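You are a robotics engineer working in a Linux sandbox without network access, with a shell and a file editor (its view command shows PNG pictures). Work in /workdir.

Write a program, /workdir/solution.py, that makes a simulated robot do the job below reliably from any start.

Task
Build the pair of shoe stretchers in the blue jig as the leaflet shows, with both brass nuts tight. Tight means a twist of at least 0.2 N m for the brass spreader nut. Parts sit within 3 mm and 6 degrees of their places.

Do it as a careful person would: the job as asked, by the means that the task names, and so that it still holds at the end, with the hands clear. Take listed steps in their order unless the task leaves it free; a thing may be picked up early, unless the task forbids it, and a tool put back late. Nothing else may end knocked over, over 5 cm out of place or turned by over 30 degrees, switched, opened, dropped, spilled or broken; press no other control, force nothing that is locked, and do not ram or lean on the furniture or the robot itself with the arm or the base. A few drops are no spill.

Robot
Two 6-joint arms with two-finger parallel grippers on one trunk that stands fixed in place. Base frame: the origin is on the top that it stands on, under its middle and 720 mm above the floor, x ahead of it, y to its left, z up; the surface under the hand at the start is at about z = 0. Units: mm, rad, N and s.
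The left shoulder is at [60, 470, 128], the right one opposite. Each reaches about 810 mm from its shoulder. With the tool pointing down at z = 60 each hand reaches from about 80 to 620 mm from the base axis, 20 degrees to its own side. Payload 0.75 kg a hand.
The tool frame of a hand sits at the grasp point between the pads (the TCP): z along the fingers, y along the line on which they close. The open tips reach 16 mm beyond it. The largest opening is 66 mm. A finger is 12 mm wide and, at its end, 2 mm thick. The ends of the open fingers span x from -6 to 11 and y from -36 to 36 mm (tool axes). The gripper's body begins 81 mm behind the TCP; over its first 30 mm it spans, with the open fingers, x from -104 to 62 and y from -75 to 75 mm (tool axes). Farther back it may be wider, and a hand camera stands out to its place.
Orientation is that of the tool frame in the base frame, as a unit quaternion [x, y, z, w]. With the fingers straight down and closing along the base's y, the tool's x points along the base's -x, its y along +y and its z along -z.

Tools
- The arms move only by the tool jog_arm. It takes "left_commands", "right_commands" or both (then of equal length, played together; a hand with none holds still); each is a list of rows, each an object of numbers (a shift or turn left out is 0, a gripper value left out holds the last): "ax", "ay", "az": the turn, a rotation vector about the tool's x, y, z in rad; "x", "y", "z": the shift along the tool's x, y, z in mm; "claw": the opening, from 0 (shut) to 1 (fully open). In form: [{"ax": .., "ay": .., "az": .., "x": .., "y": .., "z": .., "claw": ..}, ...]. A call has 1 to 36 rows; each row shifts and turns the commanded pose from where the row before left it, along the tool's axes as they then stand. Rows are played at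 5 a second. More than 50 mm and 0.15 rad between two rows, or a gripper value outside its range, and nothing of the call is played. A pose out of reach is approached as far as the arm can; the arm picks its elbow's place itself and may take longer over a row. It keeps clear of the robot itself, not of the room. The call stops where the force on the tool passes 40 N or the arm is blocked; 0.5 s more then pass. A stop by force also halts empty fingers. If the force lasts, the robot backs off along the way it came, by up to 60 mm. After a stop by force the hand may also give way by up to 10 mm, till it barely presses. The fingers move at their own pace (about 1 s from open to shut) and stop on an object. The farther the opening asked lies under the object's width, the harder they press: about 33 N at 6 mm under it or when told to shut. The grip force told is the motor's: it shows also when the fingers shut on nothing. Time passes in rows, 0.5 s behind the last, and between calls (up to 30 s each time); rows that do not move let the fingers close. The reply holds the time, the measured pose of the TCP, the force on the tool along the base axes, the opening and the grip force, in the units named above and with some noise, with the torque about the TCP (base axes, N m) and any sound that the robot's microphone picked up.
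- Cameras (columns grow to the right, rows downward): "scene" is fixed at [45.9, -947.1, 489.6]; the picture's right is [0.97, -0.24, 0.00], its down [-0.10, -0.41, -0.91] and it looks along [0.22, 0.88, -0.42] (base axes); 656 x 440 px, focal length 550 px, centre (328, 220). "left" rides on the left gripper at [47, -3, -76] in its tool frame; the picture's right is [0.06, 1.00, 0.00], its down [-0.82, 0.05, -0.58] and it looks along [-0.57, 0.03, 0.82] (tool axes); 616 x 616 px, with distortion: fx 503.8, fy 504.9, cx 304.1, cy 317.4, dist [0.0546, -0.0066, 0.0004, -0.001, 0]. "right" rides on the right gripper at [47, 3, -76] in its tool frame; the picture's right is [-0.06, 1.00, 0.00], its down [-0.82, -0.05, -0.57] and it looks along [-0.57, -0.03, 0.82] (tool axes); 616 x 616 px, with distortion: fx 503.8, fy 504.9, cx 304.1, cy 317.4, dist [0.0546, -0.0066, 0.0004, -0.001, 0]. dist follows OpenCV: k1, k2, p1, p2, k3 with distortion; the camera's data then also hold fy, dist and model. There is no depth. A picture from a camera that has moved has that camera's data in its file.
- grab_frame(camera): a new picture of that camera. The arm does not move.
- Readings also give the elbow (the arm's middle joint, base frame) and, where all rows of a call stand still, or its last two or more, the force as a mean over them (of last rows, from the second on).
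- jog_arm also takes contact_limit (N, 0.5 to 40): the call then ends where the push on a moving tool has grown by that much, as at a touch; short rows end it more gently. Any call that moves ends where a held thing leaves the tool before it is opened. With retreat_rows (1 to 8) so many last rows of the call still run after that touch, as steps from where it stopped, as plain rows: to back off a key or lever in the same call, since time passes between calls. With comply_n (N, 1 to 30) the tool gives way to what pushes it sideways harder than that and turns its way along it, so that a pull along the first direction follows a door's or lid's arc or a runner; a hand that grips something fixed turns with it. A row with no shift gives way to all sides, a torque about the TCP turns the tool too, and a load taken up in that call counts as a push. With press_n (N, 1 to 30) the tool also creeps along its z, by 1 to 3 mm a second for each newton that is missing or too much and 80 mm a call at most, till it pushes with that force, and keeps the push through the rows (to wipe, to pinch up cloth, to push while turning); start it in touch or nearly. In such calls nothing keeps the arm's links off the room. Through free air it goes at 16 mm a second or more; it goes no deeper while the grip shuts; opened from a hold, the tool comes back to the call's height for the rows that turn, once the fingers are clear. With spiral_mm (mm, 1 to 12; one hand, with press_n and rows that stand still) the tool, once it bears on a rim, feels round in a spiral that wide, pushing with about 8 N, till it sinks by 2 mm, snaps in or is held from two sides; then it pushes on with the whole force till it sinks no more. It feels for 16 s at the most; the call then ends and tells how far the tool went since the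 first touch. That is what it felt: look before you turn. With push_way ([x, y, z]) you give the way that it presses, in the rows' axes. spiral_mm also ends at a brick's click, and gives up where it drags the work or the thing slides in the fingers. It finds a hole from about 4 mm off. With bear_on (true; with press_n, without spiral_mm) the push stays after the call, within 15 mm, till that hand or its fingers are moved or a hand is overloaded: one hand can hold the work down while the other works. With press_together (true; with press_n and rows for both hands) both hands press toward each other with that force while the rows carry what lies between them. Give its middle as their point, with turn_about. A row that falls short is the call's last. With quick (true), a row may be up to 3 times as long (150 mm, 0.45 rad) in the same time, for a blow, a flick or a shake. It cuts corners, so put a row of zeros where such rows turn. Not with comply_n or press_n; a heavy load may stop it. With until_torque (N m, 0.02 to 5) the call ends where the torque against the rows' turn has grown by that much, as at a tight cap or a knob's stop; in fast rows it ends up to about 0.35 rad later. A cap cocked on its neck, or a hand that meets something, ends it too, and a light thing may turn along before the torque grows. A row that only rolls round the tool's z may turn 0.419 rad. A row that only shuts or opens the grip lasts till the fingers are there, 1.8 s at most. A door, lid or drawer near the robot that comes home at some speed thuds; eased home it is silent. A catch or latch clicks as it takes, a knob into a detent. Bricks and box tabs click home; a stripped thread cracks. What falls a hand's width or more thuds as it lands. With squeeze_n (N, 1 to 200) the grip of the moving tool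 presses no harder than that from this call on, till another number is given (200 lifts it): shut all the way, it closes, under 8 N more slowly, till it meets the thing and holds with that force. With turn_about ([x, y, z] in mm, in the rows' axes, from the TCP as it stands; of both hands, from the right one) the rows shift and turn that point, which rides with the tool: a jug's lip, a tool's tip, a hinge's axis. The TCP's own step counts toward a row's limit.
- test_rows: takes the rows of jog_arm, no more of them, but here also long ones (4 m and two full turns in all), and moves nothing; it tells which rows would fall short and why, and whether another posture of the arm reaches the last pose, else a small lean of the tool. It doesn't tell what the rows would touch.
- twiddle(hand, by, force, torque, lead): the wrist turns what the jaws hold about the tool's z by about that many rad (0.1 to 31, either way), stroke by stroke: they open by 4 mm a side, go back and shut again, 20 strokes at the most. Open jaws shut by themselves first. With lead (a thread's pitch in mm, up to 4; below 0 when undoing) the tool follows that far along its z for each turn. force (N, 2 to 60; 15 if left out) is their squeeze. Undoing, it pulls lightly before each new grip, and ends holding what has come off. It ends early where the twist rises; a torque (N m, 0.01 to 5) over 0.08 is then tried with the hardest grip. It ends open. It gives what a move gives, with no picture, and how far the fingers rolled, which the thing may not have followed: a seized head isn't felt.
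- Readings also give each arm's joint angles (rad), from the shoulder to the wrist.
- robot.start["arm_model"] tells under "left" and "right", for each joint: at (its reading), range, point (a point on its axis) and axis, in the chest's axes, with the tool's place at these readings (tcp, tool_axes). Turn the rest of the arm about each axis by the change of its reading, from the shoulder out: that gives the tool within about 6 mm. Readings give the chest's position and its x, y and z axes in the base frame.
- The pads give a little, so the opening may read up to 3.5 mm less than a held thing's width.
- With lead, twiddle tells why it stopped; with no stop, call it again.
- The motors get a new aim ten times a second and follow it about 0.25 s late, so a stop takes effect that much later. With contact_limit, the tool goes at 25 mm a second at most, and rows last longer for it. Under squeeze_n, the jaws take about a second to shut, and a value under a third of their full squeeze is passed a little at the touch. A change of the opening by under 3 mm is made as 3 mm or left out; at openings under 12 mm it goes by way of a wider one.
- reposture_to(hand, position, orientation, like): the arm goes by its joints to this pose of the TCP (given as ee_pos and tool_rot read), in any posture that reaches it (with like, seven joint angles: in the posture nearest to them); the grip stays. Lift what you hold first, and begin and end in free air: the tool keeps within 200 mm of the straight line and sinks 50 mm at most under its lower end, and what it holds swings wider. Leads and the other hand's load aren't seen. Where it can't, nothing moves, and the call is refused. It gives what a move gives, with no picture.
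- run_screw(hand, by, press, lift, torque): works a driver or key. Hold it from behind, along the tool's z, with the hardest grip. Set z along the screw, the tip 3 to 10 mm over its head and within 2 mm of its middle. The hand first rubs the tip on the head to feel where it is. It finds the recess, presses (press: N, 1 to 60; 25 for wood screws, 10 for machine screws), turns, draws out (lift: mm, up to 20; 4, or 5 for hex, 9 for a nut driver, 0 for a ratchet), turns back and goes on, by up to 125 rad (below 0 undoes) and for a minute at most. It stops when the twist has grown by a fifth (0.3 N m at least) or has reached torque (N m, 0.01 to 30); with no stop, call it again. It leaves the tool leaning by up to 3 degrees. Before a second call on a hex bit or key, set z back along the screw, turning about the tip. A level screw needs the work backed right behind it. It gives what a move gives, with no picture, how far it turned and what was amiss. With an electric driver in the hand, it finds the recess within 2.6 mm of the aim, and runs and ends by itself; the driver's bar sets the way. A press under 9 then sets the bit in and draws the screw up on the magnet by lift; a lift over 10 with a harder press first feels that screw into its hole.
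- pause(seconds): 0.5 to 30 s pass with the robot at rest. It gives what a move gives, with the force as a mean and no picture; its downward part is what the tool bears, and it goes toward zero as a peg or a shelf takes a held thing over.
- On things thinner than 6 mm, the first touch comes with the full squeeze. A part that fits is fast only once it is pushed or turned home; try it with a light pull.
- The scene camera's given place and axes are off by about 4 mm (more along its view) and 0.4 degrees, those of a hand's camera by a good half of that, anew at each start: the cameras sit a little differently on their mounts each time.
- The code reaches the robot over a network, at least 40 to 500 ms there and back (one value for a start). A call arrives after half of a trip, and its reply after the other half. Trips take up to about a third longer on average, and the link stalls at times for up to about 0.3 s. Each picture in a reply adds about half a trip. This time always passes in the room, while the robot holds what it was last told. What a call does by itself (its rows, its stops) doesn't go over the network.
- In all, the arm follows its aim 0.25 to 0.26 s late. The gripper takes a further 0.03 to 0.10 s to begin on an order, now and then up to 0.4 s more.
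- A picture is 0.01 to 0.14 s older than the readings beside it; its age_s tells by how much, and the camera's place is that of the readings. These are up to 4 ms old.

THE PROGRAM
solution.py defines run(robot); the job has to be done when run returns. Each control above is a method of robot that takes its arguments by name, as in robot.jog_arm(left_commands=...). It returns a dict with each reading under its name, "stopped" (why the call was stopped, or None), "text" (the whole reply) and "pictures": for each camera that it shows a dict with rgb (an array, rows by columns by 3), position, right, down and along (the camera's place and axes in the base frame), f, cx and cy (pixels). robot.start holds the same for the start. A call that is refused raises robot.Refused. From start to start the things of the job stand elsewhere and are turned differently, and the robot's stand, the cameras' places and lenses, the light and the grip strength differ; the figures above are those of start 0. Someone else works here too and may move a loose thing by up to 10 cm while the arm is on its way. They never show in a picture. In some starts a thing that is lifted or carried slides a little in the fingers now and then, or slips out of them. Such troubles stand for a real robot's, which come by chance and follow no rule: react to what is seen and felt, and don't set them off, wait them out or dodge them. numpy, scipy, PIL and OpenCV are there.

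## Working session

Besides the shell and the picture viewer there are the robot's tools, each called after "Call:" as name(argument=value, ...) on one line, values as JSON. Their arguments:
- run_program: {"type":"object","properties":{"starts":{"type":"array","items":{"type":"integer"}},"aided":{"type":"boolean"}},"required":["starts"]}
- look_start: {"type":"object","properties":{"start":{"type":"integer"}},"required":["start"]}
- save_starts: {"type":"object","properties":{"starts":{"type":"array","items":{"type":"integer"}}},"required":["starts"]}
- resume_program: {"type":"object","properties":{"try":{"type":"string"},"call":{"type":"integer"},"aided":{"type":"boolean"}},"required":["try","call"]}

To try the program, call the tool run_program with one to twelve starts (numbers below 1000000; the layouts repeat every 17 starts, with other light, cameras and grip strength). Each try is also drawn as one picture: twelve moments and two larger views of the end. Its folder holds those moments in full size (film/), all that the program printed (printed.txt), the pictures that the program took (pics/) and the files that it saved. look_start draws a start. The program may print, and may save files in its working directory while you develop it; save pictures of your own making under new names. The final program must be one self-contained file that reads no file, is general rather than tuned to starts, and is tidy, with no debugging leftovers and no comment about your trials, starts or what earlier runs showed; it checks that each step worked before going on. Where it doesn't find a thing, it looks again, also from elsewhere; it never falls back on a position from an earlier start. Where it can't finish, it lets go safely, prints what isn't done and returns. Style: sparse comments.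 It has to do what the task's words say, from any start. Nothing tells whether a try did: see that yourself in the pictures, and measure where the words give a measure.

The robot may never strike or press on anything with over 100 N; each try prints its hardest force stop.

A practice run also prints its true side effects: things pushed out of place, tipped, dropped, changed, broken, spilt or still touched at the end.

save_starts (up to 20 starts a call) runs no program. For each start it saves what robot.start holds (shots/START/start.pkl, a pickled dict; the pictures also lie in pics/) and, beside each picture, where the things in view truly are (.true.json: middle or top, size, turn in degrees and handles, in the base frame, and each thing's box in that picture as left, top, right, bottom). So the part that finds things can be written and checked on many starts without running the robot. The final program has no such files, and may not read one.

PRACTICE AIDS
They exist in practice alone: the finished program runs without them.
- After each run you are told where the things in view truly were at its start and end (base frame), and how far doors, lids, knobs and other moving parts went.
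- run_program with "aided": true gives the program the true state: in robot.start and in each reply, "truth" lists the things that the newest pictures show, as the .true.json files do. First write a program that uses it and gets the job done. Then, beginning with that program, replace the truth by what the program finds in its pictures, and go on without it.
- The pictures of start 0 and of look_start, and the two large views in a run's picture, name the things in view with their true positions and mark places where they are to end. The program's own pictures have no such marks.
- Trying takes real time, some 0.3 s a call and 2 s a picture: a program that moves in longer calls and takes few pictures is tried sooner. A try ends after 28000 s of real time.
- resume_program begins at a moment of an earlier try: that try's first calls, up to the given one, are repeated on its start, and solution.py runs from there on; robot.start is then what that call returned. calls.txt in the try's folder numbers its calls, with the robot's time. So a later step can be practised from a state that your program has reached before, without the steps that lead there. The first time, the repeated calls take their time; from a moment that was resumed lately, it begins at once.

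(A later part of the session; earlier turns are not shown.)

```bash
cd /workdir/my; sed -n 1,300p src/h_job.py
```

```text
# ---------------------------------------------------------------- the job

STEPS = [(kind, station) for kind in KINDS for station in (1, -1)]
IN_HAND, ON_PINS = stiffness(3, 0.7, 3, 0.04, 0.15, 0.04), stiffness(1.5, 1.5, 6, 0.04, 0.04, 0.04)
SEATED, ON_STUD = stiffness(0.7, 0.7, 0.05, 0.001, 0.001, 0.008), stiffness(1.5, 1.5, 0.01, 0.005, 0.005, 0.001)
LEAD_IN, PITCH, ROUND_NUT = 5.6, 1.0, 40.0
SNUG, TIGHT = 0.24, 0.31
TIPS = np.array([[PAD_MIDDLE, 0, FINGERTIP]])


def grid_around(place, half_x, half_y):
    cells = np.moveaxis(np.mgrid[-half_x:half_x + 1:4.0, -half_y:half_y + 1:4.0], 0, -1) + place[:2]
    return np.dstack([cells, ground(cells)])


def heading(pose):
    return np.arctan2(pose[1, 0], pose[0, 0])


def in_pocket(pose, station):
    """The pose nearest to this one that a spine can have in its pocket."""
    middle, home = SPINE.shape.middle, shift(y=station * STATION) @ SPINE.seat
    off = np.clip(apply(inv(home) @ pose, middle) - middle, -1.6, 1.6)
    return home @ shift(*(middle + off)[:2]) @ turn(Z, np.clip(heading(pose), -0.018, 0.018)) @ shift(*-middle[:2])


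def sits(part, base):
    """Whether a part is in its seat on a spine with this pose, or a spine in the pocket with it."""
    kind, pose = part.kind, inv(base @ part.kind.seat) @ part.pose
    off, angle = apply(pose, kind.shape.middle) - kind.shape.middle, apart(kind, pose, np.eye(4))[1]
    if kind is NUT:
        return norm(off[:2]) < 4.5 and -2.5 < off[2] < LEAD_IN + 3 and angle < 0.2
    rise = off[2] + norm(pose[2, :2] * np.ptp(kind.shape.hull, axis=0)[:2]) / 2
    aside, above = {SPINE: (2.7, 2.1), WEDGE: (5, 3.2)}.get(kind, (5, 2.7))
    return norm(off[:2]) < aside and off[2] > -2.7 and rise < above and angle < 0.1


class Job(Cell):
    def __init__(self, robot):
        super().__init__(robot)
        self.unsure, self.counted, self.searches, self.inspected = [], 0, 0, False

    # what is done

    def seated(self, kind, station):
        return next((part for part in self.parts if part.kind is kind and part.station == station), None)

    def support(self, kind, station):
        return shift(y=station * STATION) if kind.base is SPINE else self.seated(SPINE, station).pose

    def goal(self, kind, station):
        return self.support(kind, station) @ kind.seat

    def undone(self):
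        return [(kind, station) for kind, station in STEPS
                if not self.seated(kind, station) or kind is NUT and not self.seated(kind, station).tight]

    def rise(self, part, station):
        return part.place[2] - apply(self.goal(part.kind, station), part.shape.middle)[2]

    def riders(self, spine):
        return [part for kind in KINDS[1:] for part in self.parts if part.kind is kind and sits(part, spine.pose)]

    def accept(self, part, station):
        """Count a part as seated if it is. Tells whether it is."""
        if not sits(part, self.support(part.kind, station)):
            return False
        lift = np.clip(self.rise(part, station), 0, LEAD_IN * (part.kind is NUT))
        part.pose = in_pocket(part.pose, station) if part.kind is SPINE else shift(z=lift) @ self.goal(part.kind, station)
        part.station = station
        return True

    def take_stock(self):
        for part in self.parts:
            part.station = None
        for (kind, station), part in itertools.product(STEPS, self.parts):
            if part.kind is kind and not self.seated(kind, station) and (kind is SPINE or self.seated(SPINE, station)):
                self.accept(part, station)
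        for part in self.parts:
            part.tight = part.tight and bool(part.station) and self.rise(part, part.station) < 2.2

    def lump(self):
        """Count a spine that has left its pocket and the parts on it as one thing."""
        for spine in [part for part in self.parts if part.kind is SPINE and not part.station]:
            riders = self.riders(spine)
            if riders:
                self.parts = self.others(spine, *riders)
                self.parts.append(Part(laden_spine(tuple(rider.kind for rider in riders)), spine.pose))
                self.parts[-1].looks = spine.looks
                LOG('lumped', len(riders), spine.place)

    def split(self):
        for whole in [part for part in self.parts if part.kind.riders]:
            self.parts = self.others(whole) + [Part(kind, whole.pose @ kind.seat) for kind in whole.kind.riders]
            self.parts.append(Part(SPINE, whole.pose))
            self.parts[-1].looks = whole.looks + 1

    def obstacles(self, kind, station):
        """The loose parts that lie on a seat or close by it."""
        found = []
        for part in self.parts:
            points = part.points[(part.points[:, 2] > JIG_TOP) & (ground(part.points) == JIG_TOP)]
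            flat = apply(inv(self.goal(kind, station)), points) * [1, 1, 0] + 4 * Z
            if not part.station and (outside(kind.shape.envelope, flat) < 14).any():
                found.append(part)
        return found

    # looking

    def refit(self, part, views, prior, spans=(8, 5, 3, 2.5)):
        blockers = self.blockers(part, view=views[0])
        for view in views:
            view.cover(blockers, self.furniture)
        return refine(part.kind, part.pose, views, blockers, prior, spans)

    def recheck(self, part, views):
        """Measure a known part anew, and forget it if it is plainly gone."""
        views = [view for view in views if view.sees(part.points[::20]).any()]
        for view in views:
            view.cover(self.blockers(part), self.furniture)
        chosen, shown = best_views(views, part.points[::5], 4)
        if len(chosen) < 2 or part.kind is SPINE and self.riders(part):
            return
        pose, score = self.refit(part, chosen, ON_PINS if part.station else LOOSE)
        LOG('review', part.kind.name, part.station, part.place, round(score, 2), round(shown, 2), log6(inv(part.pose) @ pose) * [1, 1, 1, 57, 57, 57])
        if score > (FAIR if part.station else GOOD[part.kind.tint]):
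            part.pose = pose
        elif shown > 0.45:
            better, other = identify(part.kind.tint, part.place, views, self.blockers(part))
            LOG('instead', round(better, 2), other and (other.kind.name, other.place))
            if better > max(score + 0.03, FAIR - 0.05):
                other.looks = part.looks
                self.parts[self.parts.index(part)] = other
            elif score > (POOR if part.station else FAIR - 0.08):
                part.pose = pose
            else:
                self.parts.remove(part)

    def trace(self, spine, views):
        """Little shows of a laden spine, so see with the parts on it whether it has moved."""
        riders = [part for part in self.riders(spine) if part.station == spine.station]
        if not riders:
            return
        whole = Part(laden_spine(tuple(part.kind for part in riders)), spine.pose)
        blockers = self.blockers(spine, *riders)
        views = [view for view in views if view.sees(whole.points[::20]).any()]
        for view in views:
            view.cover(blockers, self.furniture)
        views, shown = best_views(views, whole.points[::20], 4)
        if shown < 0.35:
            return
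        pose, score = refine(whole.kind, whole.pose, views, blockers, ON_PINS, (8, 5, 3, 2.5))
        LOG('trace', spine.station, len(riders), round(score, 2), round(shown, 2), log6(inv(whole.pose @ shift(103, 0, 29)) @ pose @ shift(103, 0, 29)) * [1, 1, 1, 57, 57, 57])
        if score < FAIR:
            for _, guess in guesses(whole.kind, whole.place, views[:3], turn(Z, degrees(0, 356, 4)), [0.0], 4):
                other, better = refine(whole.kind, guess, views, blockers)
                LOG('traced', round(better, 2), other[:3, 3], heading(other))
                if better > score + 0.05:
                    pose, score = other, better
        if score > whole.kind.fair:
            station = spine.station and sits(Part(SPINE, pose), self.support(SPINE, spine.station)) and spine.station
            pose = in_pocket(pose, station) if station else pose
            for part in (spine, *riders):
                part.pose, part.station = pose @ inv(whole.pose) @ part.pose, station or None

    def review(self, views, places):
        """Bring the list of parts up to date with new pictures."""
        for view in views:
            view.update()
        self.split()
        for spine in [part for part in self.parts if part.kind is SPINE]:
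            self.trace(spine, views)
        for part in sorted(self.parts, key=lambda part: (not part.station, KINDS.index(part.kind))):
            self.recheck(part, views)
        discover(views, self.parts, self.furniture, places)
        self.take_stock()

    def look_round(self, place, distance, count=3):
        """Pictures of a place from several sides."""
        arm = self.arms[int(place[1] < 0)]
        q, cameras = self.viewpoints(arm, [place], (distance, distance + 40), degrees(-10, 40, 10))
        ways, views = unit(cameras[:, :3, 3] - place), []
        cost = 0.02 * norm(cameras[:, :3, 3] - place) + 15 * np.maximum(0.85 - ways[:, 2], 0) + self.random.random(len(q))
        for _ in range(count):
            view, i = self.visit(arm, q, cost + 0.7 * norm((q - arm.q) * TRAVEL))
            cost = cost + 12 * np.maximum(0.65 - norm(ways - ways[i]), 0)
            views.append(view)
        return views

    def examine(self, place):
        """Find out what lies at a place, and look wider if a part is missing."""
        for distance, reach in ((220, 100), (330, 180)):
            self.review(self.look_round(place, distance), grid_around(place, reach, reach))
            if len(self.parts) >= self.counted:
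                break
        else:
            self.search()
        for part in self.parts:
            part.looks += norm(part.place - place) < 30

    def search(self):
        views = [view for arm in self.arms[::-1] for view in self.survey(arm)]
        if self.searches:
            views += [view for y in (STATION, -STATION) for x in (50, -60)
                      for view in self.look_round(np.array([x, y, JIG_TOP]), 220)]
        self.find_leaflet(views)
        self.review(views, grid_around(np.array([-20, 0]), 280, 520))
        self.ceiling, self.counted, self.searches = TABLE, min(len(self.parts), len(STEPS)), self.searches + 1
        LOG('found', len(self.parts), [(p.kind.name, p.place.round().tolist()) for p in self.parts if not p.station])

    def track_spine(self, station, view, weight):
        """Follow a spine within the play of its pocket, by all that is on it and, where it shows, by its stud."""
        spine, *riders = filter(None, (self.seated(kind, station) for kind in KINDS[:-1]))
        blockers = self.blockers(spine, *riders, view=view)
        view.cover(blockers, self.furniture)
        pose, score = refine(laden_spine(tuple(part.kind for part in riders)), spine.pose, [view], blockers, SEATED, (6, 4, 3))
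        if score < 0.45:
            return LOG('spine lost', round(score, 2))
        if len(riders) > 2 and not self.seated(NUT, station):
            top, blockers = apply(pose, STUD.hull.max(0) - (3, 3, 0)), blockers + [(part.shape, pose @ part.kind.seat) for part in riders]
            stud, share, information = align(STUD, pose, [view], (5, 3, 2.5), ON_STUD, make(top), blockers)
            if share > 0.6 and np.linalg.eigvalsh(information[:2, :2])[0] > 15:
                spine.stud_offset = (apply(stud @ inv(pose), top) - top).clip(-0.7, 0.7)
        pose = make(spine.stud_offset) @ pose
        LOG('spine', round(score, 2), log6(inv(spine.pose @ shift(170)) @ pose @ shift(170)) * [1, 1, 1, 57, 57, 57], spine.stud_offset)
        motion = in_pocket(spine.pose @ exp6(log6(inv(spine.pose) @ pose) * weight), station) @ inv(spine.pose)
        for part in self.parts:
            if part.station == station:
                part.pose = motion @ part.pose

    def cluttered(self, view, place, reach):
        """Whether the picture shows something unknown near a place."""
        view.cover(self.blockers(), self.furniture)
        places = grid_around(place, reach, reach) + 8 * Z
        return max(agreement([view], places, tint).max() for tint in TINTS) > 0.55

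    def look_at_load(self, arm, fresh=False):
        """Measure the pose of the part in the hand. Gives the picture, and whether the part is where it was.

        One picture says little about the distance from the camera, so that is taken to stay, unless the part has slid.
        """
        part, view = arm.load, self.snap(arm)
        view.cover((), Shape())
        pivot, known = view.tool @ shift(PAD_MIDDLE, 0, 10), view.tool @ part.taken
        ray = np.r_[unit(apply(inv(pivot), view.pose[:3, 3])), 0, 0, 0] / (0.4 if fresh else 0.05)

        def fit(guess, prior, span):
            return refine(part.kind, guess, [view], (), prior, (span, 7, 4, 3), pivot)

        def change(a, b):
            moved = log6(inv(pivot) @ b @ inv(a) @ pivot)
            return norm(moved[[0, 2]]) / 1.5, abs(moved[4]) / 0.06

        pose, score = fit(known, IN_HAND + np.outer(ray, ray), 14)
        angle, x, z = np.mgrid[-20:21, -13:14, -13:14].reshape(3, -1)
        poses = pivot @ make(np.c_[x, 0 * x, z]) @ turn(Y, angle * min(1.8 / part.shape.radius, 0.05)) @ inv(pivot) @ known
        slid = [fit(guess, IN_HAND, 9) for _, guess in distinct(part.kind, view.contour(part.shape, known, poses), poses, 12, 2.5)]
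        other, better = max(slid + [fit(pose, IN_HAND, 9)], key=lambda option: option[1] - 0.004 * max(change(pose, option[0])))
        if better - 0.004 * max(change(pose, other)) > score + (0.03 if change(known, pose)[0] < 1 else -0.02):
            LOG('slid', round(score, 2), round(better, 2), log6(inv(pivot) @ other @ inv(pose) @ pivot) * [1, 1, 1, 57, 57, 57])
            pose, score = other, better
        LOG('load', round(score, 2), log6(inv(pivot) @ pose @ inv(known) @ pivot) * [1, 1, 1, 57, 57, 57], arm.opening)
        if score < POOR:
            part.misses = 5
            return view, False
        steady, part.pose = max(change(view.tool @ part.pose, pose)) < 1.3, inv(view.tool) @ pose
        if fresh or max(change(known, pose)) > 1:
            part.taken = part.pose
        return view, steady

    # handling

    def pick(self, part, move):
        arm, up = move.arm, way_in(part.pose @ move.grip)
        self.failures.append(part.pose @ move.grip)
        self.use(arm)
        self.travel(arm, arm.solve(make(65 * up) @ part.pose @ move.grip)[0], MAX_OPENING)
        view = self.snap(arm)
        pose, score = self.refit(part, [view], LEVEL)
        distance, angle = apart(part.kind, pose, part.pose)
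        LOG('confirm', part.kind.name, round(score, 2), round(distance, 1), round(angle * 57, 1), part.looks)
        self.unsure.append(part.place)
        if score > (0.55 if part.looks else FAIR) and distance < 5 and angle < 0.12:
            part.pose = pose
        elif part.looks < 3:
            return self.failures.pop()
        if not part.looks and self.cluttered(view, apply(pose, move.grip[:3, 3]), 48):
            LOG('cluttered')
            return self.failures.pop()
        slack = arm.tool(view.q) @ inv(view.tool)
        target = slack @ part.pose @ move.grip
        height = np.clip(part.points[:, 2].max() - apply(target, TIPS)[0, 2] + 4, 10, 30)
        arm.glide(make((height + 18) * up) @ target, opening=move.before)
        arm.settle(make(height * up) @ target, up, TIPS, 1.2)
        if arm.lower(target, up) > 5.5:
            raise Trouble(f'the fingers do not get round the {part.kind.name}')
        LOG('at grip', apply(arm.tool(), TIPS) - apply(target, TIPS))
        arm.grip(0)
        LOG('gripped', arm.opening, move.width)
        if not -5 < arm.opening - move.width < 2.5:
```

```bash
cd /workdir/my; sed -n 300,600p src/h_job.py; cat devrun.py
```

```text
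        if not -5 < arm.opening - move.width < 2.5:
            raise Trouble(f'the grip on the {part.kind.name} has failed')
        self.parts.remove(part)
        self.failures.pop()
        place, part.pose = self.unsure.pop(), inv(arm.tool()) @ slack @ part.pose
        part.pose[1, 3] -= (part.pose @ move.grip)[1, 3]
        arm.load, arm.width, part.taken, part.looks, part.misses = part, move.width, part.pose, 0, 0
        on_jig = ground(place) == JIG_TOP
        arm.glide(shift(z=max(part.kind.entry + 8, 26) if on_jig else 26) @ arm.tool(arm.aim), 5)
        if on_jig:
            self.unsure.append(place)
        self.look_at_load(arm, fresh=True)

    def release(self, arm, move, pose):
        """Let go, draw back and take a picture of the part."""
        part = arm.load
        arm.relax()
        part.pose, arm.load = pose, None
        self.parts.append(part)
        self.unsure.append(part.place)
        arm.grip(move.after)
        arm.withdraw()
        arm.grip(MAX_OPENING)
        return self.snap(arm)

    def put_down(self, arm, move):
        part = arm.load
        self.failures.append(move.pose @ inv(part.pose))
        self.travel(arm, arm.solve(shift(z=30) @ move.pose @ inv(part.pose))[0])
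        view, steady = self.look_at_load(arm)
        if steady or part.misses >= 5:
            target = arm.tool(view.q) @ inv(view.tool) @ move.pose @ inv(part.pose)
            arm.settle(shift(z=9) @ target, Z, apply(part.pose, part.shape.middle[None]), 2, tries=2)
            arm.lower(shift(z=-1) @ target)
            LOG('put', arm.tool()[:3, 3] - target[:3, 3])
            pose, score = self.refit(part, [self.release(arm, move, move.pose)], LEVEL)
            LOG('rests', round(score, 2), apart(part.kind, pose, part.pose))
            if score > part.kind.fair and not move.askew:
                part.pose = pose
                self.unsure.pop()
        self.failures.pop()

    def line_up(self, arm, station, move):
        """Hold the part just over its seat. Gives the tool's pose with the part home, or None if the part has slid."""
        part, kind = arm.load, arm.load.kind.base
        twin, hover = inv(self.goal(kind, station)) @ move.pose, kind.entry + 4
        marks = np.array([hole for hole, _, _ in kind.shape.holes[1::2]]
                         or ([(10, 0, 0), (196, 0, 0)] if kind is SPINE else [apply(inv(twin), np.zeros(3))]), float)
        dither = shift(*0.55 * np.clip(part.misses - 1, 0, 2) * np.cos(2.4 * part.misses + np.array([0, np.pi / 2])))
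        self.travel(arm, arm.solve(shift(z=hover + 22) @ move.pose @ inv(part.pose))[0] + 0.04 * ARCH)
        for attempt in range(4):
            view, steady = self.look_at_load(arm)
            if not steady:
                return None
            if kind is not SPINE:
                self.track_spine(station, view, 0.5 if attempt else 0.9)
            goal = dither @ self.goal(kind, station) @ twin
            miss = apply(view.tool @ part.pose, marks) - apply(shift(z=hover) @ goal, marks)
            target = arm.tool(view.q) @ inv(view.tool) @ goal @ inv(part.pose)
            LOG('miss', miss.ravel(), 'slack', arm.tool(view.q)[:3, 3] - view.tool[:3, 3])
            if attempt == 3 or attempt and norm(miss[:, :2]).max() < 0.9 and np.ptp(miss[:, 2]) < 2:
                return target
            arm.settle(shift(z=hover) @ target, Z, apply(part.pose, marks), 0.7)

    def insert(self, arm, station, move):
        part, kind = arm.load, arm.load.kind.base
        target = self.line_up(arm, station, move)
        if target is None:
            return
        entered = max(kind.entry - 7, -2)
        height = arm.lower(shift(z=entered) @ target) + entered
        LOG('down', arm.tool()[:3, 3] - target[:3, 3])
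        if height > kind.entry - (1.3 if kind is SPINE else 2.5):
            part.misses += 1
            LOG('BLOCKED')
            if part.misses == 5:
                self.unsure.append(move.pose[:3, 3])
            return arm.glide(shift(z=kind.entry + 26) @ target, 5)
        if kind not in (SPINE, NUT):
            arm.lower(shift(z=-0.5) @ target)
            LOG('home', arm.tool()[:3, 3] - target[:3, 3])
        view = self.release(arm, move, shift(z=LEAD_IN * (kind is NUT)) @ move.pose)
        (pose, score), (free, better) = (self.refit(part, [view], prior) for prior in (SEATED, ON_PINS))
        LOG('SET', kind.name, station, round(score, 2), round(better, 2), log6(inv(part.pose) @ pose)[:3], log6(inv(part.pose) @ free) * [1, 1, 1, 57, 57, 57])
        if score > max(FAIR, better - 0.05) and not part.kind.riders:
            part.pose = pose
            if self.accept(part, station) and kind is not SPINE:
                self.track_spine(station, view, 0.7)
                self.unsure.pop()

    # the nut

    def find_nut(self, arm, nut):
        """Where the arm reads the middle of a nut on its stud. Its height is known from the turns made."""
        view = self.snap(arm)
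        self.track_spine(nut.station, view, 0.8)
        pose, score = self.refit(nut, [view], ON_STUD)
        LOG('nut', round(score, 2), round(self.rise(nut, nut.station), 1), (pose - nut.pose)[:3, 3])
        if score < NUT.fair - 0.07 or norm((pose - nut.pose)[:3, 3]) > 2.5:
            raise Trouble('the nut is not where it should be')
        return apply(arm.tool(view.q) @ inv(view.tool), (nut.place + apply(pose, nut.shape.middle)) / 2)

    def straddle(self, arm, nut, aside):
        """Close the fingers on a nut, this far along the tool's x. Tells whether their tips are clear of the wedge."""
        target = make(self.find_nut(arm, nut) + (FINGERTIP - 1) * Z, arm.tool(arm.aim)[:3, :3]) @ shift(-aside)
        deepest = -1.6 - max(self.rise(nut, nut.station) - PITCH, 0)
        arm.grip(ROUND_NUT)
        for tolerance in (1.3, 1.6, 1.9, 2.2, 2.6):
            arm.settle(shift(z=12) @ target, Z, np.zeros((1, 3)), 1.1, 5, 3)
            arm.creep(target, 2.6)
            miss = (arm.tool() - target)[:3, 3]
            LOG('round nut', miss)
            if norm(miss[:2]) < tolerance and deepest < miss[2] < 2.8:
                break
        else:
            raise Trouble('the hand does not come to rest round the nut')
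        arm.grip(0)
        LOG('straddle', (arm.tool() - target)[:3, 3], arm.over(target) + 5 + self.rise(nut, nut.station), arm.opening)
        if arm.opening < 22.5:
            raise Trouble('the grip on the nut has failed')
        return arm.opening < 27.5 and arm.over(target) > deepest - 1

    def stroke(self, arm, nut, idle, reach):
        """Turn the nut by an angle, or till it stops the fingers or they begin to slip. Gives the angle and the twist."""
        arm.glide(shift(z=-np.clip(self.rise(nut, nut.station), 0, PITCH)) @ arm.tool(arm.aim), gain=0)
        start, narrowest, twists, turned = arm.tool()[:2, 3], arm.opening, [], 0
        while turned < reach - 0.05:
            firm = len(twists) < 2 or max(twists) > 0.15 or twists[-1] > 0.09
            step = min(0.1 if firm else 0.2 if self.rise(nut, nut.station) < 0.15 else 0.4, reach - turned)
            arm.roll(step)
            nut.pose = shift(z=-np.clip(self.rise(nut, nut.station), 0, PITCH * step / (2 * np.pi))) @ nut.pose
            twists.append(arm.twist - idle)
            turned, narrowest, wander = turned + step, min(narrowest, arm.opening), norm(arm.tool()[:2, 3] - start)
            slipping = max(twists) > 0.17 and arm.opening > narrowest + 0.45 or SNUG < max(twists) > twists[-1] + 0.07
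            LOG('twist', round(step, 2), round(twists[-1], 2), 0, arm.opening, (arm.tool()[:2, 3] - start).round(1))
            if twists[-1] > TIGHT or sum(twist > 0.17 for twist in twists) > 5 or slipping or wander > 3 or arm.opening < 22.5:
                break
        return turned, max(twists)

    def tighten(self, nut):
        """Run a nut down its stud, stroke by stroke, till a fresh grip also finds it tight."""
        arm, idle, stops = self.arms[nut.station < 0], [], []
        q = arm.solve(make(nut.place + 55 * Z) @ turn(Z, degrees(0, 350, 10)) @ DOWN)[0]
        self.unsure.append(nut.place)
        self.use(arm)
        self.travel(arm, q[np.abs(q[:, 5] - arm.side * ROLL_LIMIT).argmin()], MAX_OPENING)
        for strokes in range(18):
            arm.roll(-arm.room_to_roll(-1) - 0.1, MAX_OPENING)
            arm.roll(0.1)
            idle.append(arm.twist)
            if self.straddle(arm, nut, PAD_MIDDLE if stops else 0):
                turned, twist = self.stroke(arm, nut, np.median(idle + [0.09]), 1.1 if stops else arm.room_to_roll(1))
                stops = (stops if turned < 1 else []) + [twist] * bool(twist > SNUG)
            arm.relax()
            arm.grip(ROUND_NUT)
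            arm.withdraw(36, gain=0)
            nut.tight = len(stops) > 1 and max(stops) > TIGHT - 0.02 or len(stops) > 3
            if nut.tight:
                LOG('NUT', strokes, self.rise(nut, nut.station), stops, idle)
                return
        raise Trouble('the nut does not get tight')

    # the order of work

    def choose(self, parts, goals, station, holder=None):
        """The part that is easiest to take to the goals, and its first move.

        The last resorts are to tip it over, to take a neighbour out of the way, and a tight grip.
        """
        near = [other for other in self.others(*parts) if not holder and not other.station
                and any(outside(part.shape.envelope, apply(inv(part.pose), other.points)).min() < 25 for part in parts)]
        for these, where, least_gap, askew in ((parts, goals, 1.2, False), (parts, goals, -1, False), (parts, None, 1.2, True),
                                               (near, None, 1.2, False), (parts, goals, -4, False), (parts, None, -4, True)):
            moves = [(part, plan(self, part, where, holder, least_gap, askew)) for part in these]
            options = [(move.cost - station * part.place[1] / 100 - 20 * (ground(part.place) == JIG_TOP), part, move)
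                       for part, move in moves if move]
            if options:
                return min(options, key=lambda option: option[0])[1:]
            LOG('no plan', len(these), least_gap, askew)
        if not holder:
            self.unsure += [part.place for part in parts]
        raise Trouble(f'no grip takes the {parts[0].kind.name} to its place')

    def advance(self, kind, station):
        self.lump()
        obstacles, goals = self.obstacles(kind, station), self.goal(kind, station) @ kind.twins
        for arm in self.arms:
            if arm.load:
                wanted = arm.load.kind.base is kind and not obstacles and not self.seated(kind, station)
                move = self.choose([arm.load], goals if wanted else None, station, arm)[1]
                return self.insert(arm, station, move) if move.final else self.put_down(arm, move)
        loose = [part for part in self.parts if part.kind.base is kind and not part.station]
        if not loose and not self.seated(kind, station):
            return self.search()
        if obstacles:
            wanted = [part.kind.base for part in obstacles] == [kind]
            return self.pick(*self.choose(obstacles, goals if wanted else None, station))
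        if self.seated(kind, station):
            return self.tighten(self.seated(kind, station))
        self.pick(*self.choose(loose, goals, station))

    def recover(self):
        """Get the hands clear after a step has gone wrong, and note where to look."""
        for arm in self.arms:
            arm.call('pause', seconds=0.5)
            dropped = arm.dropped
            if dropped:
                self.unsure.append(np.r_[apply(arm.tool() @ arm.load.pose, arm.load.shape.middle)[:2], JIG_TOP])
                arm.load = None
            elif arm.load and arm.tool()[2, 3] < 150:
                self.unsure.append(np.r_[arm.tool()[:2, 3], JIG_TOP])
            if dropped or norm(arm.lag) > 12 or self.clearance(arm.tool(), arm.opening, arm.load) < (29 if arm.load else 12):
                arm.relax()
                if not arm.load and arm.opening > 5:
                    arm.grip(arm.opening + 8)
                arm.withdraw(45)
            if arm.load:
                arm.load.misses += 1
                self.look_at_load(arm)

    def step(self):
        """Do the next thing that is needed. Tells whether there was one."""
        strangers = [arm for arm in self.arms if not arm.calibrated]
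        if strangers:
            self.learn_arm(strangers[0])
        elif not self.searches:
            self.furnish()
            self.search()
        elif self.unsure and not any(arm.load for arm in self.arms):
            place = self.unsure[-1]
            self.unsure = [other for other in self.unsure if norm(other - place) > 45]
            self.examine(place)
        elif self.undone():
            self.inspected = False
            self.advance(*self.undone()[0])
        elif not self.inspected:
            self.inspected, self.unsure = True, [np.array([-20, y, 45]) for y in (-STATION, STATION)]
        else:
            return False
        return True

    def work(self):
        """Go on till all is done, or till many steps in a row have brought it no further."""
        shaken, left, idle = False, len(STEPS), 0
        while idle < 45 and self.searches < 8:
            try:
                if shaken:
                    shaken = False
                    self.recover()
                elif not self.step():
                    return
            except (Trouble, np.linalg.LinAlgError) as trouble:
                LOG('TROUBLE', trouble)
                shaken, idle = True, idle + 1
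            left, idle = min(left, len(self.undone())), 0 if len(self.undone()) < left else idle + 1

    def let_go(self, arm):
        """Set down what a hand holds, on a free spot or else right where it is."""
        try:
            arm.load.misses = 5
            self.put_down(arm, self.choose([arm.load], None, 0, arm)[1])
        except Trouble:
            load, arm.load = arm.load, None
            if load:
                arm.lower(shift(z=-hover(load.shape, arm.tool() @ load.pose)) @ arm.tool(arm.aim))
            arm.grip(MAX_OPENING)
            arm.withdraw()

    def finish(self):
        """Take the hands clear, and tell what is not done."""
        for arm in self.arms:
            with contextlib.suppress(Trouble):
                if arm.load:
                    self.let_go(arm)
            with contextlib.suppress(Trouble):
                self.park(arm)
        for kind, station in self.undone():
            state = 'tight' if self.seated(kind, station) else 'in place'
            print(f'Not done: the {kind.name} of the {"left" if station > 0 else "right"} stretcher is not {state}.')
        LOG('DONE', [(kind.name, station) for kind, station in self.undone()])


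def run(robot):
    job = Job(robot)
    try:
        job.work()
    finally:
        job.finish()
import sys; sys.path.insert(0,'/workdir/my')
from dev import *
import sol
from sol import *
LIMIT=dict(t=1500,trouble=4)
import copyreg
def kind_by(n): return [k for k in KINDS if k.name==n][0]
def mkpart(k,d):
    p=Part(k,None); p.__dict__.update(d); return p
copyreg.pickle(Kind,lambda k:(laden_spine,(k.riders,)) if k.riders else (kind_by,(k.name,)))
copyreg.pickle(Part,lambda p:(mkpart,(p.kind,{k:v for k,v in p.__dict__.items() if k not in('kind','shape')})))
def save(job):
    os.makedirs('ck',exist_ok=True); r=job.arms[0].robot; f=[a.first for a in job.arms]; jr=job.__dict__.pop('robot',None)
    for a in job.arms: a.robot=None; a.first={**a.first,'rgb':None}; a.mat_tones=[np.vstack(a.mat_tones)[::3]] if len(a.mat_tones)>10**9 else a.mat_tones
    pickle.dump(job,open(f"ck/{STATE['n']}.pkl",'wb'))
    for a,x in zip(job.arms,f): a.robot=r; a.first=x
    if jr: job.robot=jr
def restore(path,robot):
    job=pickle.load(open(path,'rb')); job.robot=robot
    for a in job.arms: a.robot=robot; a.first['rgb']=np.zeros((616,616,3),np.uint8)
    return job
def stop(why):
    LIMIT['over']=True; Job.finish=lambda self:None; raise End(why)
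def hook():
    adv=Job.advance
    def a2(self,kind,station):
        save(self); log('--',kind.name,station); return adv(self,kind,station)
    Job.advance=a2
    n=[0]
    def lg(*a):
        log(*a)
        if LIMIT.get('over'): return
        if a[0] in('TROUBLE','BLOCKED'):
            n[0]+=1
            if n[0]>=LIMIT['trouble']: stop('too many troubles')
        if STATE['time']>LIMIT['t']: stop('time')
    sol.LOG=lg
    os.makedirs('ov',exist_ok=True)
    snap=Cell.snap
    def s2(self,arm):
        flush(); v=snap(self,arm); last[:]=[self,v,STATE['pic'],[]]
        return v
    last=[]
    def flush():
        if last and last[3]:
            im=draw(last[1],last[3][-3:]); cv2.imwrite(f'ov/{last[2]}.jpg',im)
        last[:]=[]
    rf=sol.refine
    def r2(kind,pose,views,*a,**k):
        out=rf(kind,pose,views,*a,**k)
        if last and len(views)==1 and views[0] is last[1]:
            last[3][:]=[i for i in last[3] if i[0] is not kind.shape]+[(kind.shape,out[0])]
        return out
    sol.refine=r2; Cell.snap=s2
    return flush
def run(robot,**limit):
    LIMIT.update(limit)
    robot=Recorder(robot) if not isinstance(robot,Player) else robot
    flush=hook()
    try: sol.run(robot)
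    except End as e: log('END',e); print('END',e)
    except Exception: log(traceback.format_exc()); print(traceback.format_exc()[-600:])
    flush(); log('cpu',time.process_time())
```

```bash
cd /workdir/my; cat seg.sh; ls ../runs | tail -15; W=200 ./seg.sh 022_start26 455 480 'arrived|way'; echo; W=200 ./seg.sh 022_start28 492 512 'arrived|way'
```

```text
#!/bin/bash
# seg.sh run from to [exclude]
grep -E "^\[" /workdir/runs/$1/log.txt | awk -F'[][ ]' -v a=$2 -v b=$3 '$2>=a && $2<=b' | grep -Ev "\] (${4:-cedar|steel|black|brass|arrived})" | sed 's/  */ /g; s/np.float64//g; s/\[ /[/g; s/ \]/]/g; s/(the readings.*//' | cut -c1-${W:-150}
021_start30
021_start31
021_start33
022_start18
022_start26
022_start28
022_start34
022_start36
022_start37
022_start38
022_start40
022_start41
022_start44
022_start46
022_start49
[458 p137 t964] rests 0.93 ((1.9640003688616698), (0.0018070753626276124))
[465 p140 t981] trace 1 4 0.83 0.71 [0.19 0.02 -0.4 -0.27 -0.19 0.11]
[465 p140 t981] trace -1 3 0.78 0.66 [0.15 -0.17 -0.38 0.21 -0.3 -0.15]
[465 p140 t981] review left toe half 1 [75.18 80.81 42.5] 0.96 0.4 [0.15 -0.32 -0.32 0.97 -0.07 0.2]
[465 p140 t981] review left toe half -1 [75.63 -28.53 42.5] 0.89 0.84 [0.18 0.22 -0.04 0.91 -0.33 -0.27]
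[465 p140 t981] review right toe half 1 [75.12 27.81 42.5] 0.92 0.7 [0. 0.09 -0.26 0.15 -0.1 0.06]
[465 p140 t981] review right toe half -1 [75.27 -81.53 42.5] 0.9 0.83 [0.07 0.5 0.25 0.99 -0.13 -0.04]
[465 p140 t981] review wedge 1 [52.55 54.33 53.85] 0.88 0.29 [-0.02 0.11 0.02 0.08 -0.15 -0.24]
[465 p140 t981] -- wedge -1
[465 p140 t981] plan wedge 1.5 65 [(0, 1, 241), (1, 1, 241)]
[467 p141 t988] confirm wedge 0.89 0.5 0.0 0
[469 p141 t992] settle 1 [1.2 0.22 0.62]
[470 p141 t995] settle 2 [0.91 1.74 -0.65]
[471 p141 t997] settle 3 [0.06 0.58 -0.64]
[472 p141 t999] at grip [[0.53 0.06 -0.37]]
[473 p141 t1001] gripped 0.0 30.0
[473 p141 t1001] TROUBLE the grip on the wedge has failed

[492 p136 t970] load 0.88 [0.1 -0.01 0.07 0.12 -0.08 -0.02] 29.5
[492 p136 t970] spine 0.81 [0.02 0.86 0.04 -0.06 -0.03 -0.3] [-0.05 0.7 -0.]
[492 p136 t970] miss [-0.61 0.09 -0.07] slack [0.1 0.06 0.01]
[493 p136 t972] down [-0.66 -0.85 33.22]
[494 p136 t974] home [0.27 -1.76 0.96]
[499 p137 t980] SET wedge -1 0.92 0.92 [-0.44 -0.13 0.] [-0.3 -0.69 0.44 -1.1 -0.21 0.39]
[499 p137 t980] spine 0.76 [0. -0.4 0.03 -0.02 -0.02 -0.04] [0.01 0.44 0.]
[499 p137 t980] -- nut 1
[499 p137 t980] plan nut 1.4 72 [(0, 0, 239), (2, 0, 239)]
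[499 p137 t980] plan nut 7.3 157 [(0, 1, 480), (10, 1, 480), (10, 0, 0), (1, 0, 0)]
[501 p138 t986] confirm nut 0.8 0.2 0.0 0
[503 p138 t990] settle 1 [-1.28 0.63 0.36]
[504 p138 t992] settle 2 [0.34 -1.18 -0.73]
[505 p138 t994] settle 3 [0.26 0.95 0.39]
[506 p138 t996] at grip [[1.58 -0.41 0.58]]
[507 p138 t998] gripped 0.0 25.4
[507 p138 t998] TROUBLE the grip on the nut has failed
```

```bash
cd /workdir/my; W=260 ./seg.sh 022_start44 445 460; grep -h TROUBLE ../runs/022_*/log.txt | cut -c1-120
```

```text
[445 p136 t924] trace 1 4 0.8 0.49 [0.01 -0.09 0.28 0.17 0.09 -0.04]
[445 p136 t924] trace -1 3 0.79 0.52 [-0.11 0.02 -0.99 -0.02 -0.61 -0.11]
[445 p136 t924] review left toe half -1 [75.68 -29.97 42.5] 0.95 0.69 [0.04 -0.14 -0.28 0.4 -0.28 0.23]
[445 p136 t924] review right toe half 1 [73.66 28.62 42.5] 0.95 0.71 [-0.08 -0.1 0.14 0.15 -0.01 0.19]
[445 p136 t924] review right toe half -1 [74.95 -82.97 42.5] 0.95 0.68 [0.61 0.16 -0.38 -0.27 -0.26 -0.24]
[445 p136 t924] review wedge 1 [51.06 55.12 53.85] 0.82 0.32 [-0.09 0.81 -0.01 -0.09 0.39 -0.24]
[445 p136 t924] review wedge None [52.95 -56.13 53.85] 0.78 0.39 [0.22 0.1 0.38 1.36 -0.2 0.01]
[445 p136 t924] -- nut 1
[445 p136 t924] plan nut 0.5 45 [(0, 0, 0), (1, 0, 0)]
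[445 p136 t924] plan nut 8.2 210 [(0, 1, 527), (10, 1, 527), (10, 0, 0), (1, 0, 0)]
[445 p136 t924] way 0 0 4.0 30.0 [28. 28.]
[446 p136 t931] way 0 0 4.0 30.0 [28. 28.]
[448 p137 t935] confirm nut 0.83 0.1 0.1 0
[450 p137 t939] settle 1 [0.66 -0.66 -0.47]
[451 p137 t941] at grip [[-0.48 -1.02 -0.53]]
[452 p137 t942] gripped 24.3 25.4
[454 p138 t944] slid 0.73 0.78 [-0.97 0.04 1.62 0.78 0.56 0.22]
[454 p138 t944] load 0.78 [-2.04 0.05 1.17 0.11 0.64 0.17] 24.3
[454 p138 t944] -- nut 1
[454 p138 t944] plan nut 0.0 2 [(0, 0, 0), (1, 0, 0)]
[454 p138 t944] way 0 0 4.0 30.0 [25.58 28.]
[456 p138 t956] TROUBLE the left arm is held up by something
[460 p139 t960] load 0.75 [0.23 -0.03 0.11 0.42 -1.57 -0.15] 24.3
[285 p99 t561] TROUBLE the left toe half has slipped out
[1226 p249 t1962] TROUBLE the left arm is held up by something
[315 p99 t684] TROUBLE the right arm was stopped on its way
[473 p141 t1001] TROUBLE the grip on the wedge has failed
[1083 p188 t1870] TROUBLE the right arm is held up by something
[197 p71 t382] TROUBLE the right arm was stopped on its way
[507 p138 t998] TROUBLE the grip on the nut has failed
[297 p98 t593] TROUBLE the right arm was stopped on its way
[192 p70 t379] TROUBLE the left toe half has slipped out
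[980 p169 t1545] TROUBLE the left arm is held up by something
[456 p138 t956] TROUBLE the left arm is held up by something
```

```bash
cd /workdir/my; grep -E "^\[45[4-9] " ../runs/022_start44/log.txt | grep arrived | sed 's/  */ /g' | cut -c1-400; sed -n 455,459p ../runs/022_start44/calls.txt | cut -c1-400; for r in 18:1226 26:1083 41:980; do s=${r%:*}; c=${r#*:}; grep -E "^\[($((c-1))|$c|$((c-2))) " ../runs/022_start$s/log.txt | grep arrived | sed 's/  */ /g' | cut -c1-330; echo; done
```

```text
[456 p138 t956] arrived left 1.0 [-2.2 5.2 17.3] [0.8734, 0.6219, 0.8676, 0.009, 1.6554, -0.6896] [0.0062, 0.0091, 0.0299, 0.002, -0.0603, -0.0039] [0.6371, 0.8926, -1.5537, -0.0082, 0.6556, -2.7467] [ 4.71 -5.49 14.12 47.23 24.96 4.91]
[458 p138 t958] arrived left 0 [-1.3 1. 4.1] [0.874, 0.6236, 0.8506, 0.01, 1.6777, -0.691] [-0.0003, -0.0161, 0.0188, -0.001, -0.0249, -0.0003] [0.0, 0.0, 0.0, 0.0, 0.0, 0.0] [ 6.2 -8.29 6.12 35.23 21.42 4.47]
[459 p138 t960] arrived left 1.0 [-1.5 1.8 9.4] [0.8737, 0.6758, 0.5863, 0.009, 1.8829, -0.6913] [-0.0, -0.0089, 0.0359, -0.0, -0.0392, -0.0] [0.0, 0.0484, -0.2383, 0.0, 0.1899, 0.0] [ 6.2 -8.29 6.12 35.23 21.42 4.47]
455 952.6 s jog_arm
456 955.5 s jog_arm
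457 956.7 s pause
458 957.6 s jog_arm
459 959.8 s jog_arm
[1224 p248 t1958] arrived left 1.0 [ 0. -1.1 8.9] [1.1445, 0.7303, 0.7043, -0.059, 1.7084, 2.1236] [0.0034, -0.0087, 0.0313, -0.0014, -0.0273, 0.0013] [0.009, 0.4297, -0.7118, 0.0, 0.2821, 1.404] [ 1.79 -19.36 -15.53 55.86 20.12 8.29]
[1226 p249 t1962] arrived left 1.0 [ 0.3 5. -23.1] [0.5545, -0.2765, 1.9754, 0.01, 1.4482, 0.5545] [0.0184, -0.0115, -0.0674, -0.007, 0.0714, 0.0191] [-0.565, -1.0023, 1.1543, 0.0574, -0.1596, -1.5427] [ 2.62 -19.16 -23.53 61.86 22.66 5.25]

[1081 p187 t1866] arrived right 1.0 [3.2 2.2 5.8] [0.8924, 0.6627, 0.669, 0.213, 1.9072, 0.8832] [0.0073, -0.0175, 0.0393, 0.0021, -0.018, 0.0019] [0.1596, 0.1966, -0.3646, 0.1442, 0.2719, 1.9419] [ 5.45 7.92 -1.1 -35.1 24.28 7.09]
[1083 p188 t1870] arrived right 1.0 [ -6.5 -1. -18.6] [0.5861, -0.2875, 1.9698, 0.003, 1.4676, 0.5901] [-0.0132, -0.0005, -0.0619, -0.006, 0.0519, -0.0165] [-0.3168, -0.9252, 1.1817, -0.2121, -0.3677, -0.3029] [ 3.93 7.94 -7.14 -45.63 33.12 7.67]

[978 p168 t1540] arrived left 1.0 [ 1.5 -0.4 5.2] [1.1226, 0.7187, 0.7147, 0.003, 1.7046, 2.1436] [-0.0035, -0.0146, 0.0302, -0.0011, -0.0269, 0.0079] [-0.0212, 0.3488, -0.5853, 0.0, 0.2365, 1.0261] [ 3.39 -12.95 -5.27 45.88 14.71 5.74]
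[980 p169 t1545] arrived left 1.0 [ -0.7 2.6 -18.5] [0.5681, -0.2756, 1.9587, 0.005, 1.4649, 0.5701] [0.0048, -0.0124, -0.0507, -0.0073, 0.0546, 0.0035] [-0.5462, -0.9847, 1.1451, -0.0042, -0.1562, -1.5693] [ 2.11 -12.19 -10.49 45.31 14.48 7.94]
```

```bash
cd /workdir/my; cat t42.py; cat blk.py; python3 blk.py 021 022 2>&1 | tail -40; cat off.py
```

```text
from off import *
sol.LOG=lambda *a:None
ims=[]
for run,call,pic,box in (('022_start44',373,116,None),('022_start37',332,107,None),('022_start26',415,None,None)):
    job=load(run,call)
    if pic is None:
        pic=int([l for l in open(f'/workdir/runs/{run}/log.txt') if l.startswith('[420 ') ][0].split()[1][1:])
    v=getview(job,run,pic); part=v.arm.load; st=1 if v.arm.name=='left' else -1
    sp=[p for p in job.parts if p.kind is SPINE]; sp=min(sp,key=lambda p:norm(p.place-v.tool[:3,3]))
    c=v.project(apply(v.tool@part.pose,np.array([0,0,8.]))); c=615-c.round().astype(int)
    print(run,pic,v.tool[2,:3],c)
    c=np.clip(c,160,456)
    ims.append(zoom(v,[(part.shape,v.tool@part.pose),(STUD,sp.pose)],(c[0]-160,c[1]-160,c[0]+160,c[1]+160),2))
cv2.imwrite('o.png',(np.clip(np.hstack(ims)/255.,0,1)**0.6*255).astype(np.uint8))
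import sys,re,glob,collections
from off import *
tot=collections.defaultdict(list)
for run in sorted(sum((glob.glob(f'/workdir/runs/{r}_start*') for r in sys.argv[1:]),[])):
    name=os.path.basename(run); ck=None; seq=''; kind=None
    for l in open(run+'/log.txt'):
        m=re.match(r'\[(\d+) p(\d+) t\d+\] (\S+) ?(.*)',l)
        if not m: continue
        if m[3]=='--': ck=int(m[1]); kind=m[4].split()[0]
        if m[3]=='gripped': seq=''
        if m[3]=='BLOCKED': seq+='B'
        if m[3]=='SET' or seq=='BBBBB':
            tilt=''
            if kind=='wedge':
                job=load(name,ck); a=next(a for a in job.arms if a.load); P=a.load.pose
                tilt=f'{np.degrees(np.arcsin(P[0,2])):.0f}/{a.width:.0f}'
            tot[kind].append((name[-2:],tilt,len(seq))); seq=''
for k,v in tot.items():
    print(k,len(v),'blocked',[(a,b,c) for a,b,c in v if c])
print([(b,c) for a,b,c in tot['wedge'] if not c])
spine 40 blocked [('19', '', 1), ('18', '', 1), ('28', '', 1), ('49', '', 1)]
left 39 blocked [('18', '', 1)]
right 38 blocked [('33', '', 1)]
heel 37 blocked [('25', '', 1), ('26', '', 1)]
wedge 38 blocked [('30', '33/30', 1), ('33', '-1/30', 1), ('26', '35/30', 5), ('37', '0/30', 3), ('38', '-2/30', 1), ('44', '33/30', 5), ('49', '-1/30', 1)]
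nut 36 blocked [('19', '', 2), ('31', '', 1), ('18', '', 1), ('36', '', 1), ('38', '', 1), ('44', '', 2)]
[('-1/30', 0), ('-30/30', 0), ('-44/40', 0), ('-44/40', 0), ('1/30', 0), ('-29/30', 0), ('-1/30', 0), ('3/30', 0), ('-30/30', 0), ('32/30', 0), ('-0/30', 0), ('-30/30', 0), ('-1/30', 0), ('-1/30', 0), ('-0/30', 0), ('-30/30', 0), ('-1/30', 0), ('-30/30', 0), ('-2/30', 0), ('-30/30', 0), ('-30/30', 0), ('-29/30', 0), ('-0/30', 0), ('-38/30', 0), ('-1/30', 0), ('-45/40', 0), ('-1/30', 0), ('-1/30', 0), ('-2/30', 0), ('-30/30', 0), ('-30/30', 0)]
# offline helpers
from dev import *
import sol, devrun, glob
from sol import *
def load(run,call):
    ck=max(int(os.path.basename(p)[:-4]) for p in glob.glob(f'/workdir/runs/{run}/ck/*.pkl') if int(os.path.basename(p)[:-4])<=call)
    job=devrun.restore(f'/workdir/runs/{run}/ck/{ck}.pkl',None)
    return modern(job,run,ck)
_t={}
def modern(job,run,ck):
    if hasattr(job.arms[0],'mounts'): return job
    t=_t.get(run) or tape(f'/workdir/runs/{run}'); _t[run]=t
    for arm in job.arms:
        arm.sightings=[(make(arm.shoulder)@forward(q,arm.side)@arm.mount,c,w) for q,c,w in arm.sightings]
        keep=arm.q,arm.opening,arm.twist; arm.mounts=[]
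        for n,k,d in t[:ck]:
            if not d.get('pictures'): last=d
            elif arm.name in d['pictures']:
                arm.read(last); arm.mounts.append(log6(inv(make(arm.shoulder)@forward(arm.q,arm.side))@camera_pose(d['pictures'][arm.name])))
        arm.q,arm.opening,arm.twist=keep; arm.mount=exp6(np.median(arm.mounts,0))
        told,c,w=arm.sightings.pop(); arm.learn(told,c,np.linalg.inv(np.linalg.inv(w)-VIEW_NOISE))
        arm.offset=np.zeros(6); arm.sent=forward(arm.command,arm.side)
    for p in job.parts+[a.load for a in job.arms if a.load]: p.taken=p.pose; p.stud_offset=np.zeros(3)
    return job
class Stub:
    'ideal arms; pictures come from a list'
    class Refused(Exception): pass
    def __init__(s,job,run,pics=()):
        s.job,s.run,s.pics=job,run,list(pics); s.pose={a.name:forward(a.q,a.side) for a in job.arms}; s.open={a.name:a.opening for a in job.arms}; s.rows=0
        for a in job.arms: a.robot=s; a.restart()
    def reply(s):
        r=dict(stopped=None,text='')
        for a in s.job.arms:
            P=s.pose[a.name]; r.update({a.name+'_ee_pos':P[:3,3]+a.shoulder,a.name+'_joint angles':np.insert(inverse(P,a.side),2,0),a.name+'_gripper_width':s.open[a.name],a.name+'_moment':np.zeros(3)})
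        return r
    def pause(s,**k): return s.reply()
    def jog_arm(s,**k):
        for n in ('left','right'):
            for row in k.get(n+'_commands',()):
                t=np.array([row.get(x,0) for x in('x','y','z','ax','ay','az')],float); assert norm(t[:3])<=50 and (norm(t[3:])<=.15 or not t[:5].any()),t
                s.pose[n]=s.pose[n]@exp6(t); s.rows+=1
                if 'claw' in row: s.open[n]=max(row['claw']*66,24.4)
        return s.reply()
    def grab_frame(s,camera):
        pic=s.pics.pop(0); t=_t.get(s.run) or tape(f'/workdir/runs/{s.run}'); _t[s.run]=t
        for n,k,d in t:
            if not d.get('pictures'): last=d
            elif d['pictures'].get(camera,{}).get('rgb')==pic:
                s.job.arms[camera=='right'].read(last)
                return dict(pictures={camera:{**d['pictures'][camera],'rgb':cv2.imread(f'/workdir/runs/{s.run}/tp/{pic}.png')[:,:,::-1].copy()}})

def getview(job,run,pic,cal=True):
    t=_t.setdefault(run,None) or tape(f'/workdir/runs/{run}'); _t[run]=t
    last=None
    for n,k,d in t:
        if d.get('pictures'):
            for c,p in d['pictures'].items():
                if p['rgb']==pic:
                    arm=job.arms[c=='right']; arm.read(last)
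                    v=View(arm,{**p,'rgb':cv2.imread(f'/workdir/runs/{run}/tp/{pic}.png')[:,:,::-1].copy()})
                    if cal: calibrate(v,job.blockers()+([(arm.load.shape,v.tool@arm.load.pose)] if arm.load else []))
                    return v
        else: last=d
def zoom(view,items,box=None,k=3,resid=True):
    im=cv2.resize(view.image[:,:,::-1],None,fx=k,fy=k,interpolation=cv2.INTER_CUBIC)
    for (sh,T),c in zip(items,((0,255,0),(0,0,255),(255,255,0),(255,0,255))*5):
        for p in view.outline(sh,T,step=2.5)[1]: cv2.circle(im,tuple(int(round(v*k+(k-1)/2)) for v in p),1,c,-1)
    im=im[::-1,::-1]
    if box: im=im[box[1]*k:box[3]*k,box[0]*k:box[2]*k]
    return np.ascontiguousarray(im)
def upgrade(job):
    for k,v in dict(failures=[],counted=12,searches=1,unsure=[],inspected=False).items(): job.__dict__.setdefault(k,v)
    for a in job.arms: a.__dict__.setdefault('width',0)
    for p in job.parts+[a.load for a in job.arms if a.load]:
        for k,v in dict(looks=0,misses=0,tight=False).items(): p.__dict__.setdefault(k,v)
    return job
```

```bash
cd /workdir/my; python3 t42.py; W=170 ./seg.sh 022_start44 362 400 'arrived|way|settle|plan'
```

```text
022_start44 116 [ 0.54  0.01 -0.84] [318 367]
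022_start37 107 [-0.  0. -1.] [324 388]
022_start26 127 [ 0.56  0.   -0.83] [313 354]
[362 p112 t768] load 0.88 [0.1 -0.11 0.05 -1.66 -0.22 -0.44] 29.6
[362 p112 t768] spine 0.91 [0.4 0.56 0.01 -0. -0. -0.11] [0. 0. 0.]
[362 p112 t768] miss [-7.01 6.19 48.64] slack [-0.07 0.14 -0.21]
[368 p113 t781] slid 0.86 0.92 [0.61 0.02 -0.66 -0.09 -5.26 -0.13]
[368 p113 t781] load 0.92 [0.54 0.02 -0.71 0.16 -3.54 -0.04] 29.6
[368 p113 t781] spine 0.75 [-0.04 -0. 0. -0.01 -0. 0.22] [0. 0. 0.]
[368 p113 t781] miss [0.91 1.2 1.21] slack [-0.15 -0.07 -0.24]
[371 p114 t787] load 0.92 [0.01 -0.03 0.01 -0.38 0.4 -0.21] 29.6
[371 p114 t787] spine 0.87 [-0.04 0.03 0.02 -0. -0.01 0.07] [0. 0. 0.]
[371 p114 t787] miss [0.5 -0.52 0.9] slack [0.09 -0.04 0.01]
[372 p114 t789] down [1.36 -0.64 39.17]
[372 p114 t789] BLOCKED
[373 p114 t792] -- wedge -1
[375 p115 t793] load 0.91 [-0. 0. -0. 0.14 0.34 0.03] 29.6
[375 p115 t793] spine 0.86 [0.15 -0.12 -0. -0. -0. -0.15] [0. 0. 0.]
[375 p115 t793] miss [-1.56 4.31 44.03] slack [-0.04 -0.11 -0.01]
[378 p116 t799] load 0.92 [0. -0.01 0. -0.2 0.09 -0.26] 29.6
[378 p116 t799] spine 0.83 [-0.05 0.13 -0. 0. -0. -0.01] [0. 0. 0.]
[378 p116 t799] miss [-0.33 0.16 -1.3] slack [-0.09 -0.05 -0.09]
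[379 p116 t801] down [1.69 -1.38 39.48]
[379 p116 t801] BLOCKED
[380 p116 t804] -- wedge -1
[382 p117 t805] load 0.92 [-0.01 -0.05 -0. -0.23 0.4 -0.07] 29.6
[382 p117 t805] spine 0.91 [0.06 -0.11 -0. -0. 0. -0.01] [0. 0. 0.]
[382 p117 t805] miss [-2.15 3.4 44.98] slack [0.07 0.04 0.01]
[385 p118 t811] load 0.92 [0.01 -0.01 0.01 -0.18 -0.09 -0.26] 29.6
[385 p118 t811] spine 0.82 [0.02 0.29 0. 0. -0. 0.] [0. 0. 0.]
[385 p118 t811] miss [0.2 -0.01 -1.28] slack [0.1 -0.01 -0.02]
[386 p118 t813] down [1.68 -2.04 39.56]
[386 p118 t813] BLOCKED
[387 p118 t816] -- wedge -1
[389 p119 t818] load 0.92 [0. -0.04 0. -0.12 0.34 -0.04] 29.6
[389 p119 t818] spine 0.91 [0.11 -0.21 -0. -0. 0. -0.01] [0. 0. 0.]
[389 p119 t818] miss [-3.1 5.12 44.75] slack [0.04 0.24 -0.01]
[391 p120 t821] load 0.91 [0.05 -0.03 0.03 0.01 0.8 -0.08] 29.6
[391 p120 t821] spine 0.86 [-0.24 -0.04 0.01 -0. -0.01 0.05] [0. 0. 0.]
[391 p120 t821] miss [0.29 0.55 2.43] slack [-0.03 0.07 -0.07]
[392 p120 t823] down [1.03 -1.96 39.04]
[392 p120 t823] BLOCKED
[393 p120 t825] -- wedge -1
[395 p121 t827] load 0.92 [0.02 -0.04 0.01 -0.12 -0.13 -0.02] 29.6
[395 p121 t827] spine 0.92 [0.09 -0.01 -0. -0. 0. -0.01] [0. 0. 0.]
[395 p121 t827] miss [-2.69 5.29 42.56] slack [0.08 -0.02 0.06]
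[398 p122 t833] load 0.9 [0.03 -0.05 0.02 0.03 0.56 0.08] 29.6
[398 p122 t833] spine 0.84 [-0.19 -0.15 0.02 -0. -0.02 0.21] [0. 0. 0.]
[398 p122 t833] miss [1. -0.59 -0.91] slack [0.17 0.04 -0.02]
[400 p123 t836] load 0.92 [0.02 -0.05 0.01 -0.22 -0.43 -0.2] 29.6
[400 p123 t836] spine 0.82 [0.01 0.13 -0. 0. -0. -0.08] [0. 0. 0.]
[400 p123 t836] miss [0.28 0.56 -1.07] slack [0.02 0.03 -0.07]
```

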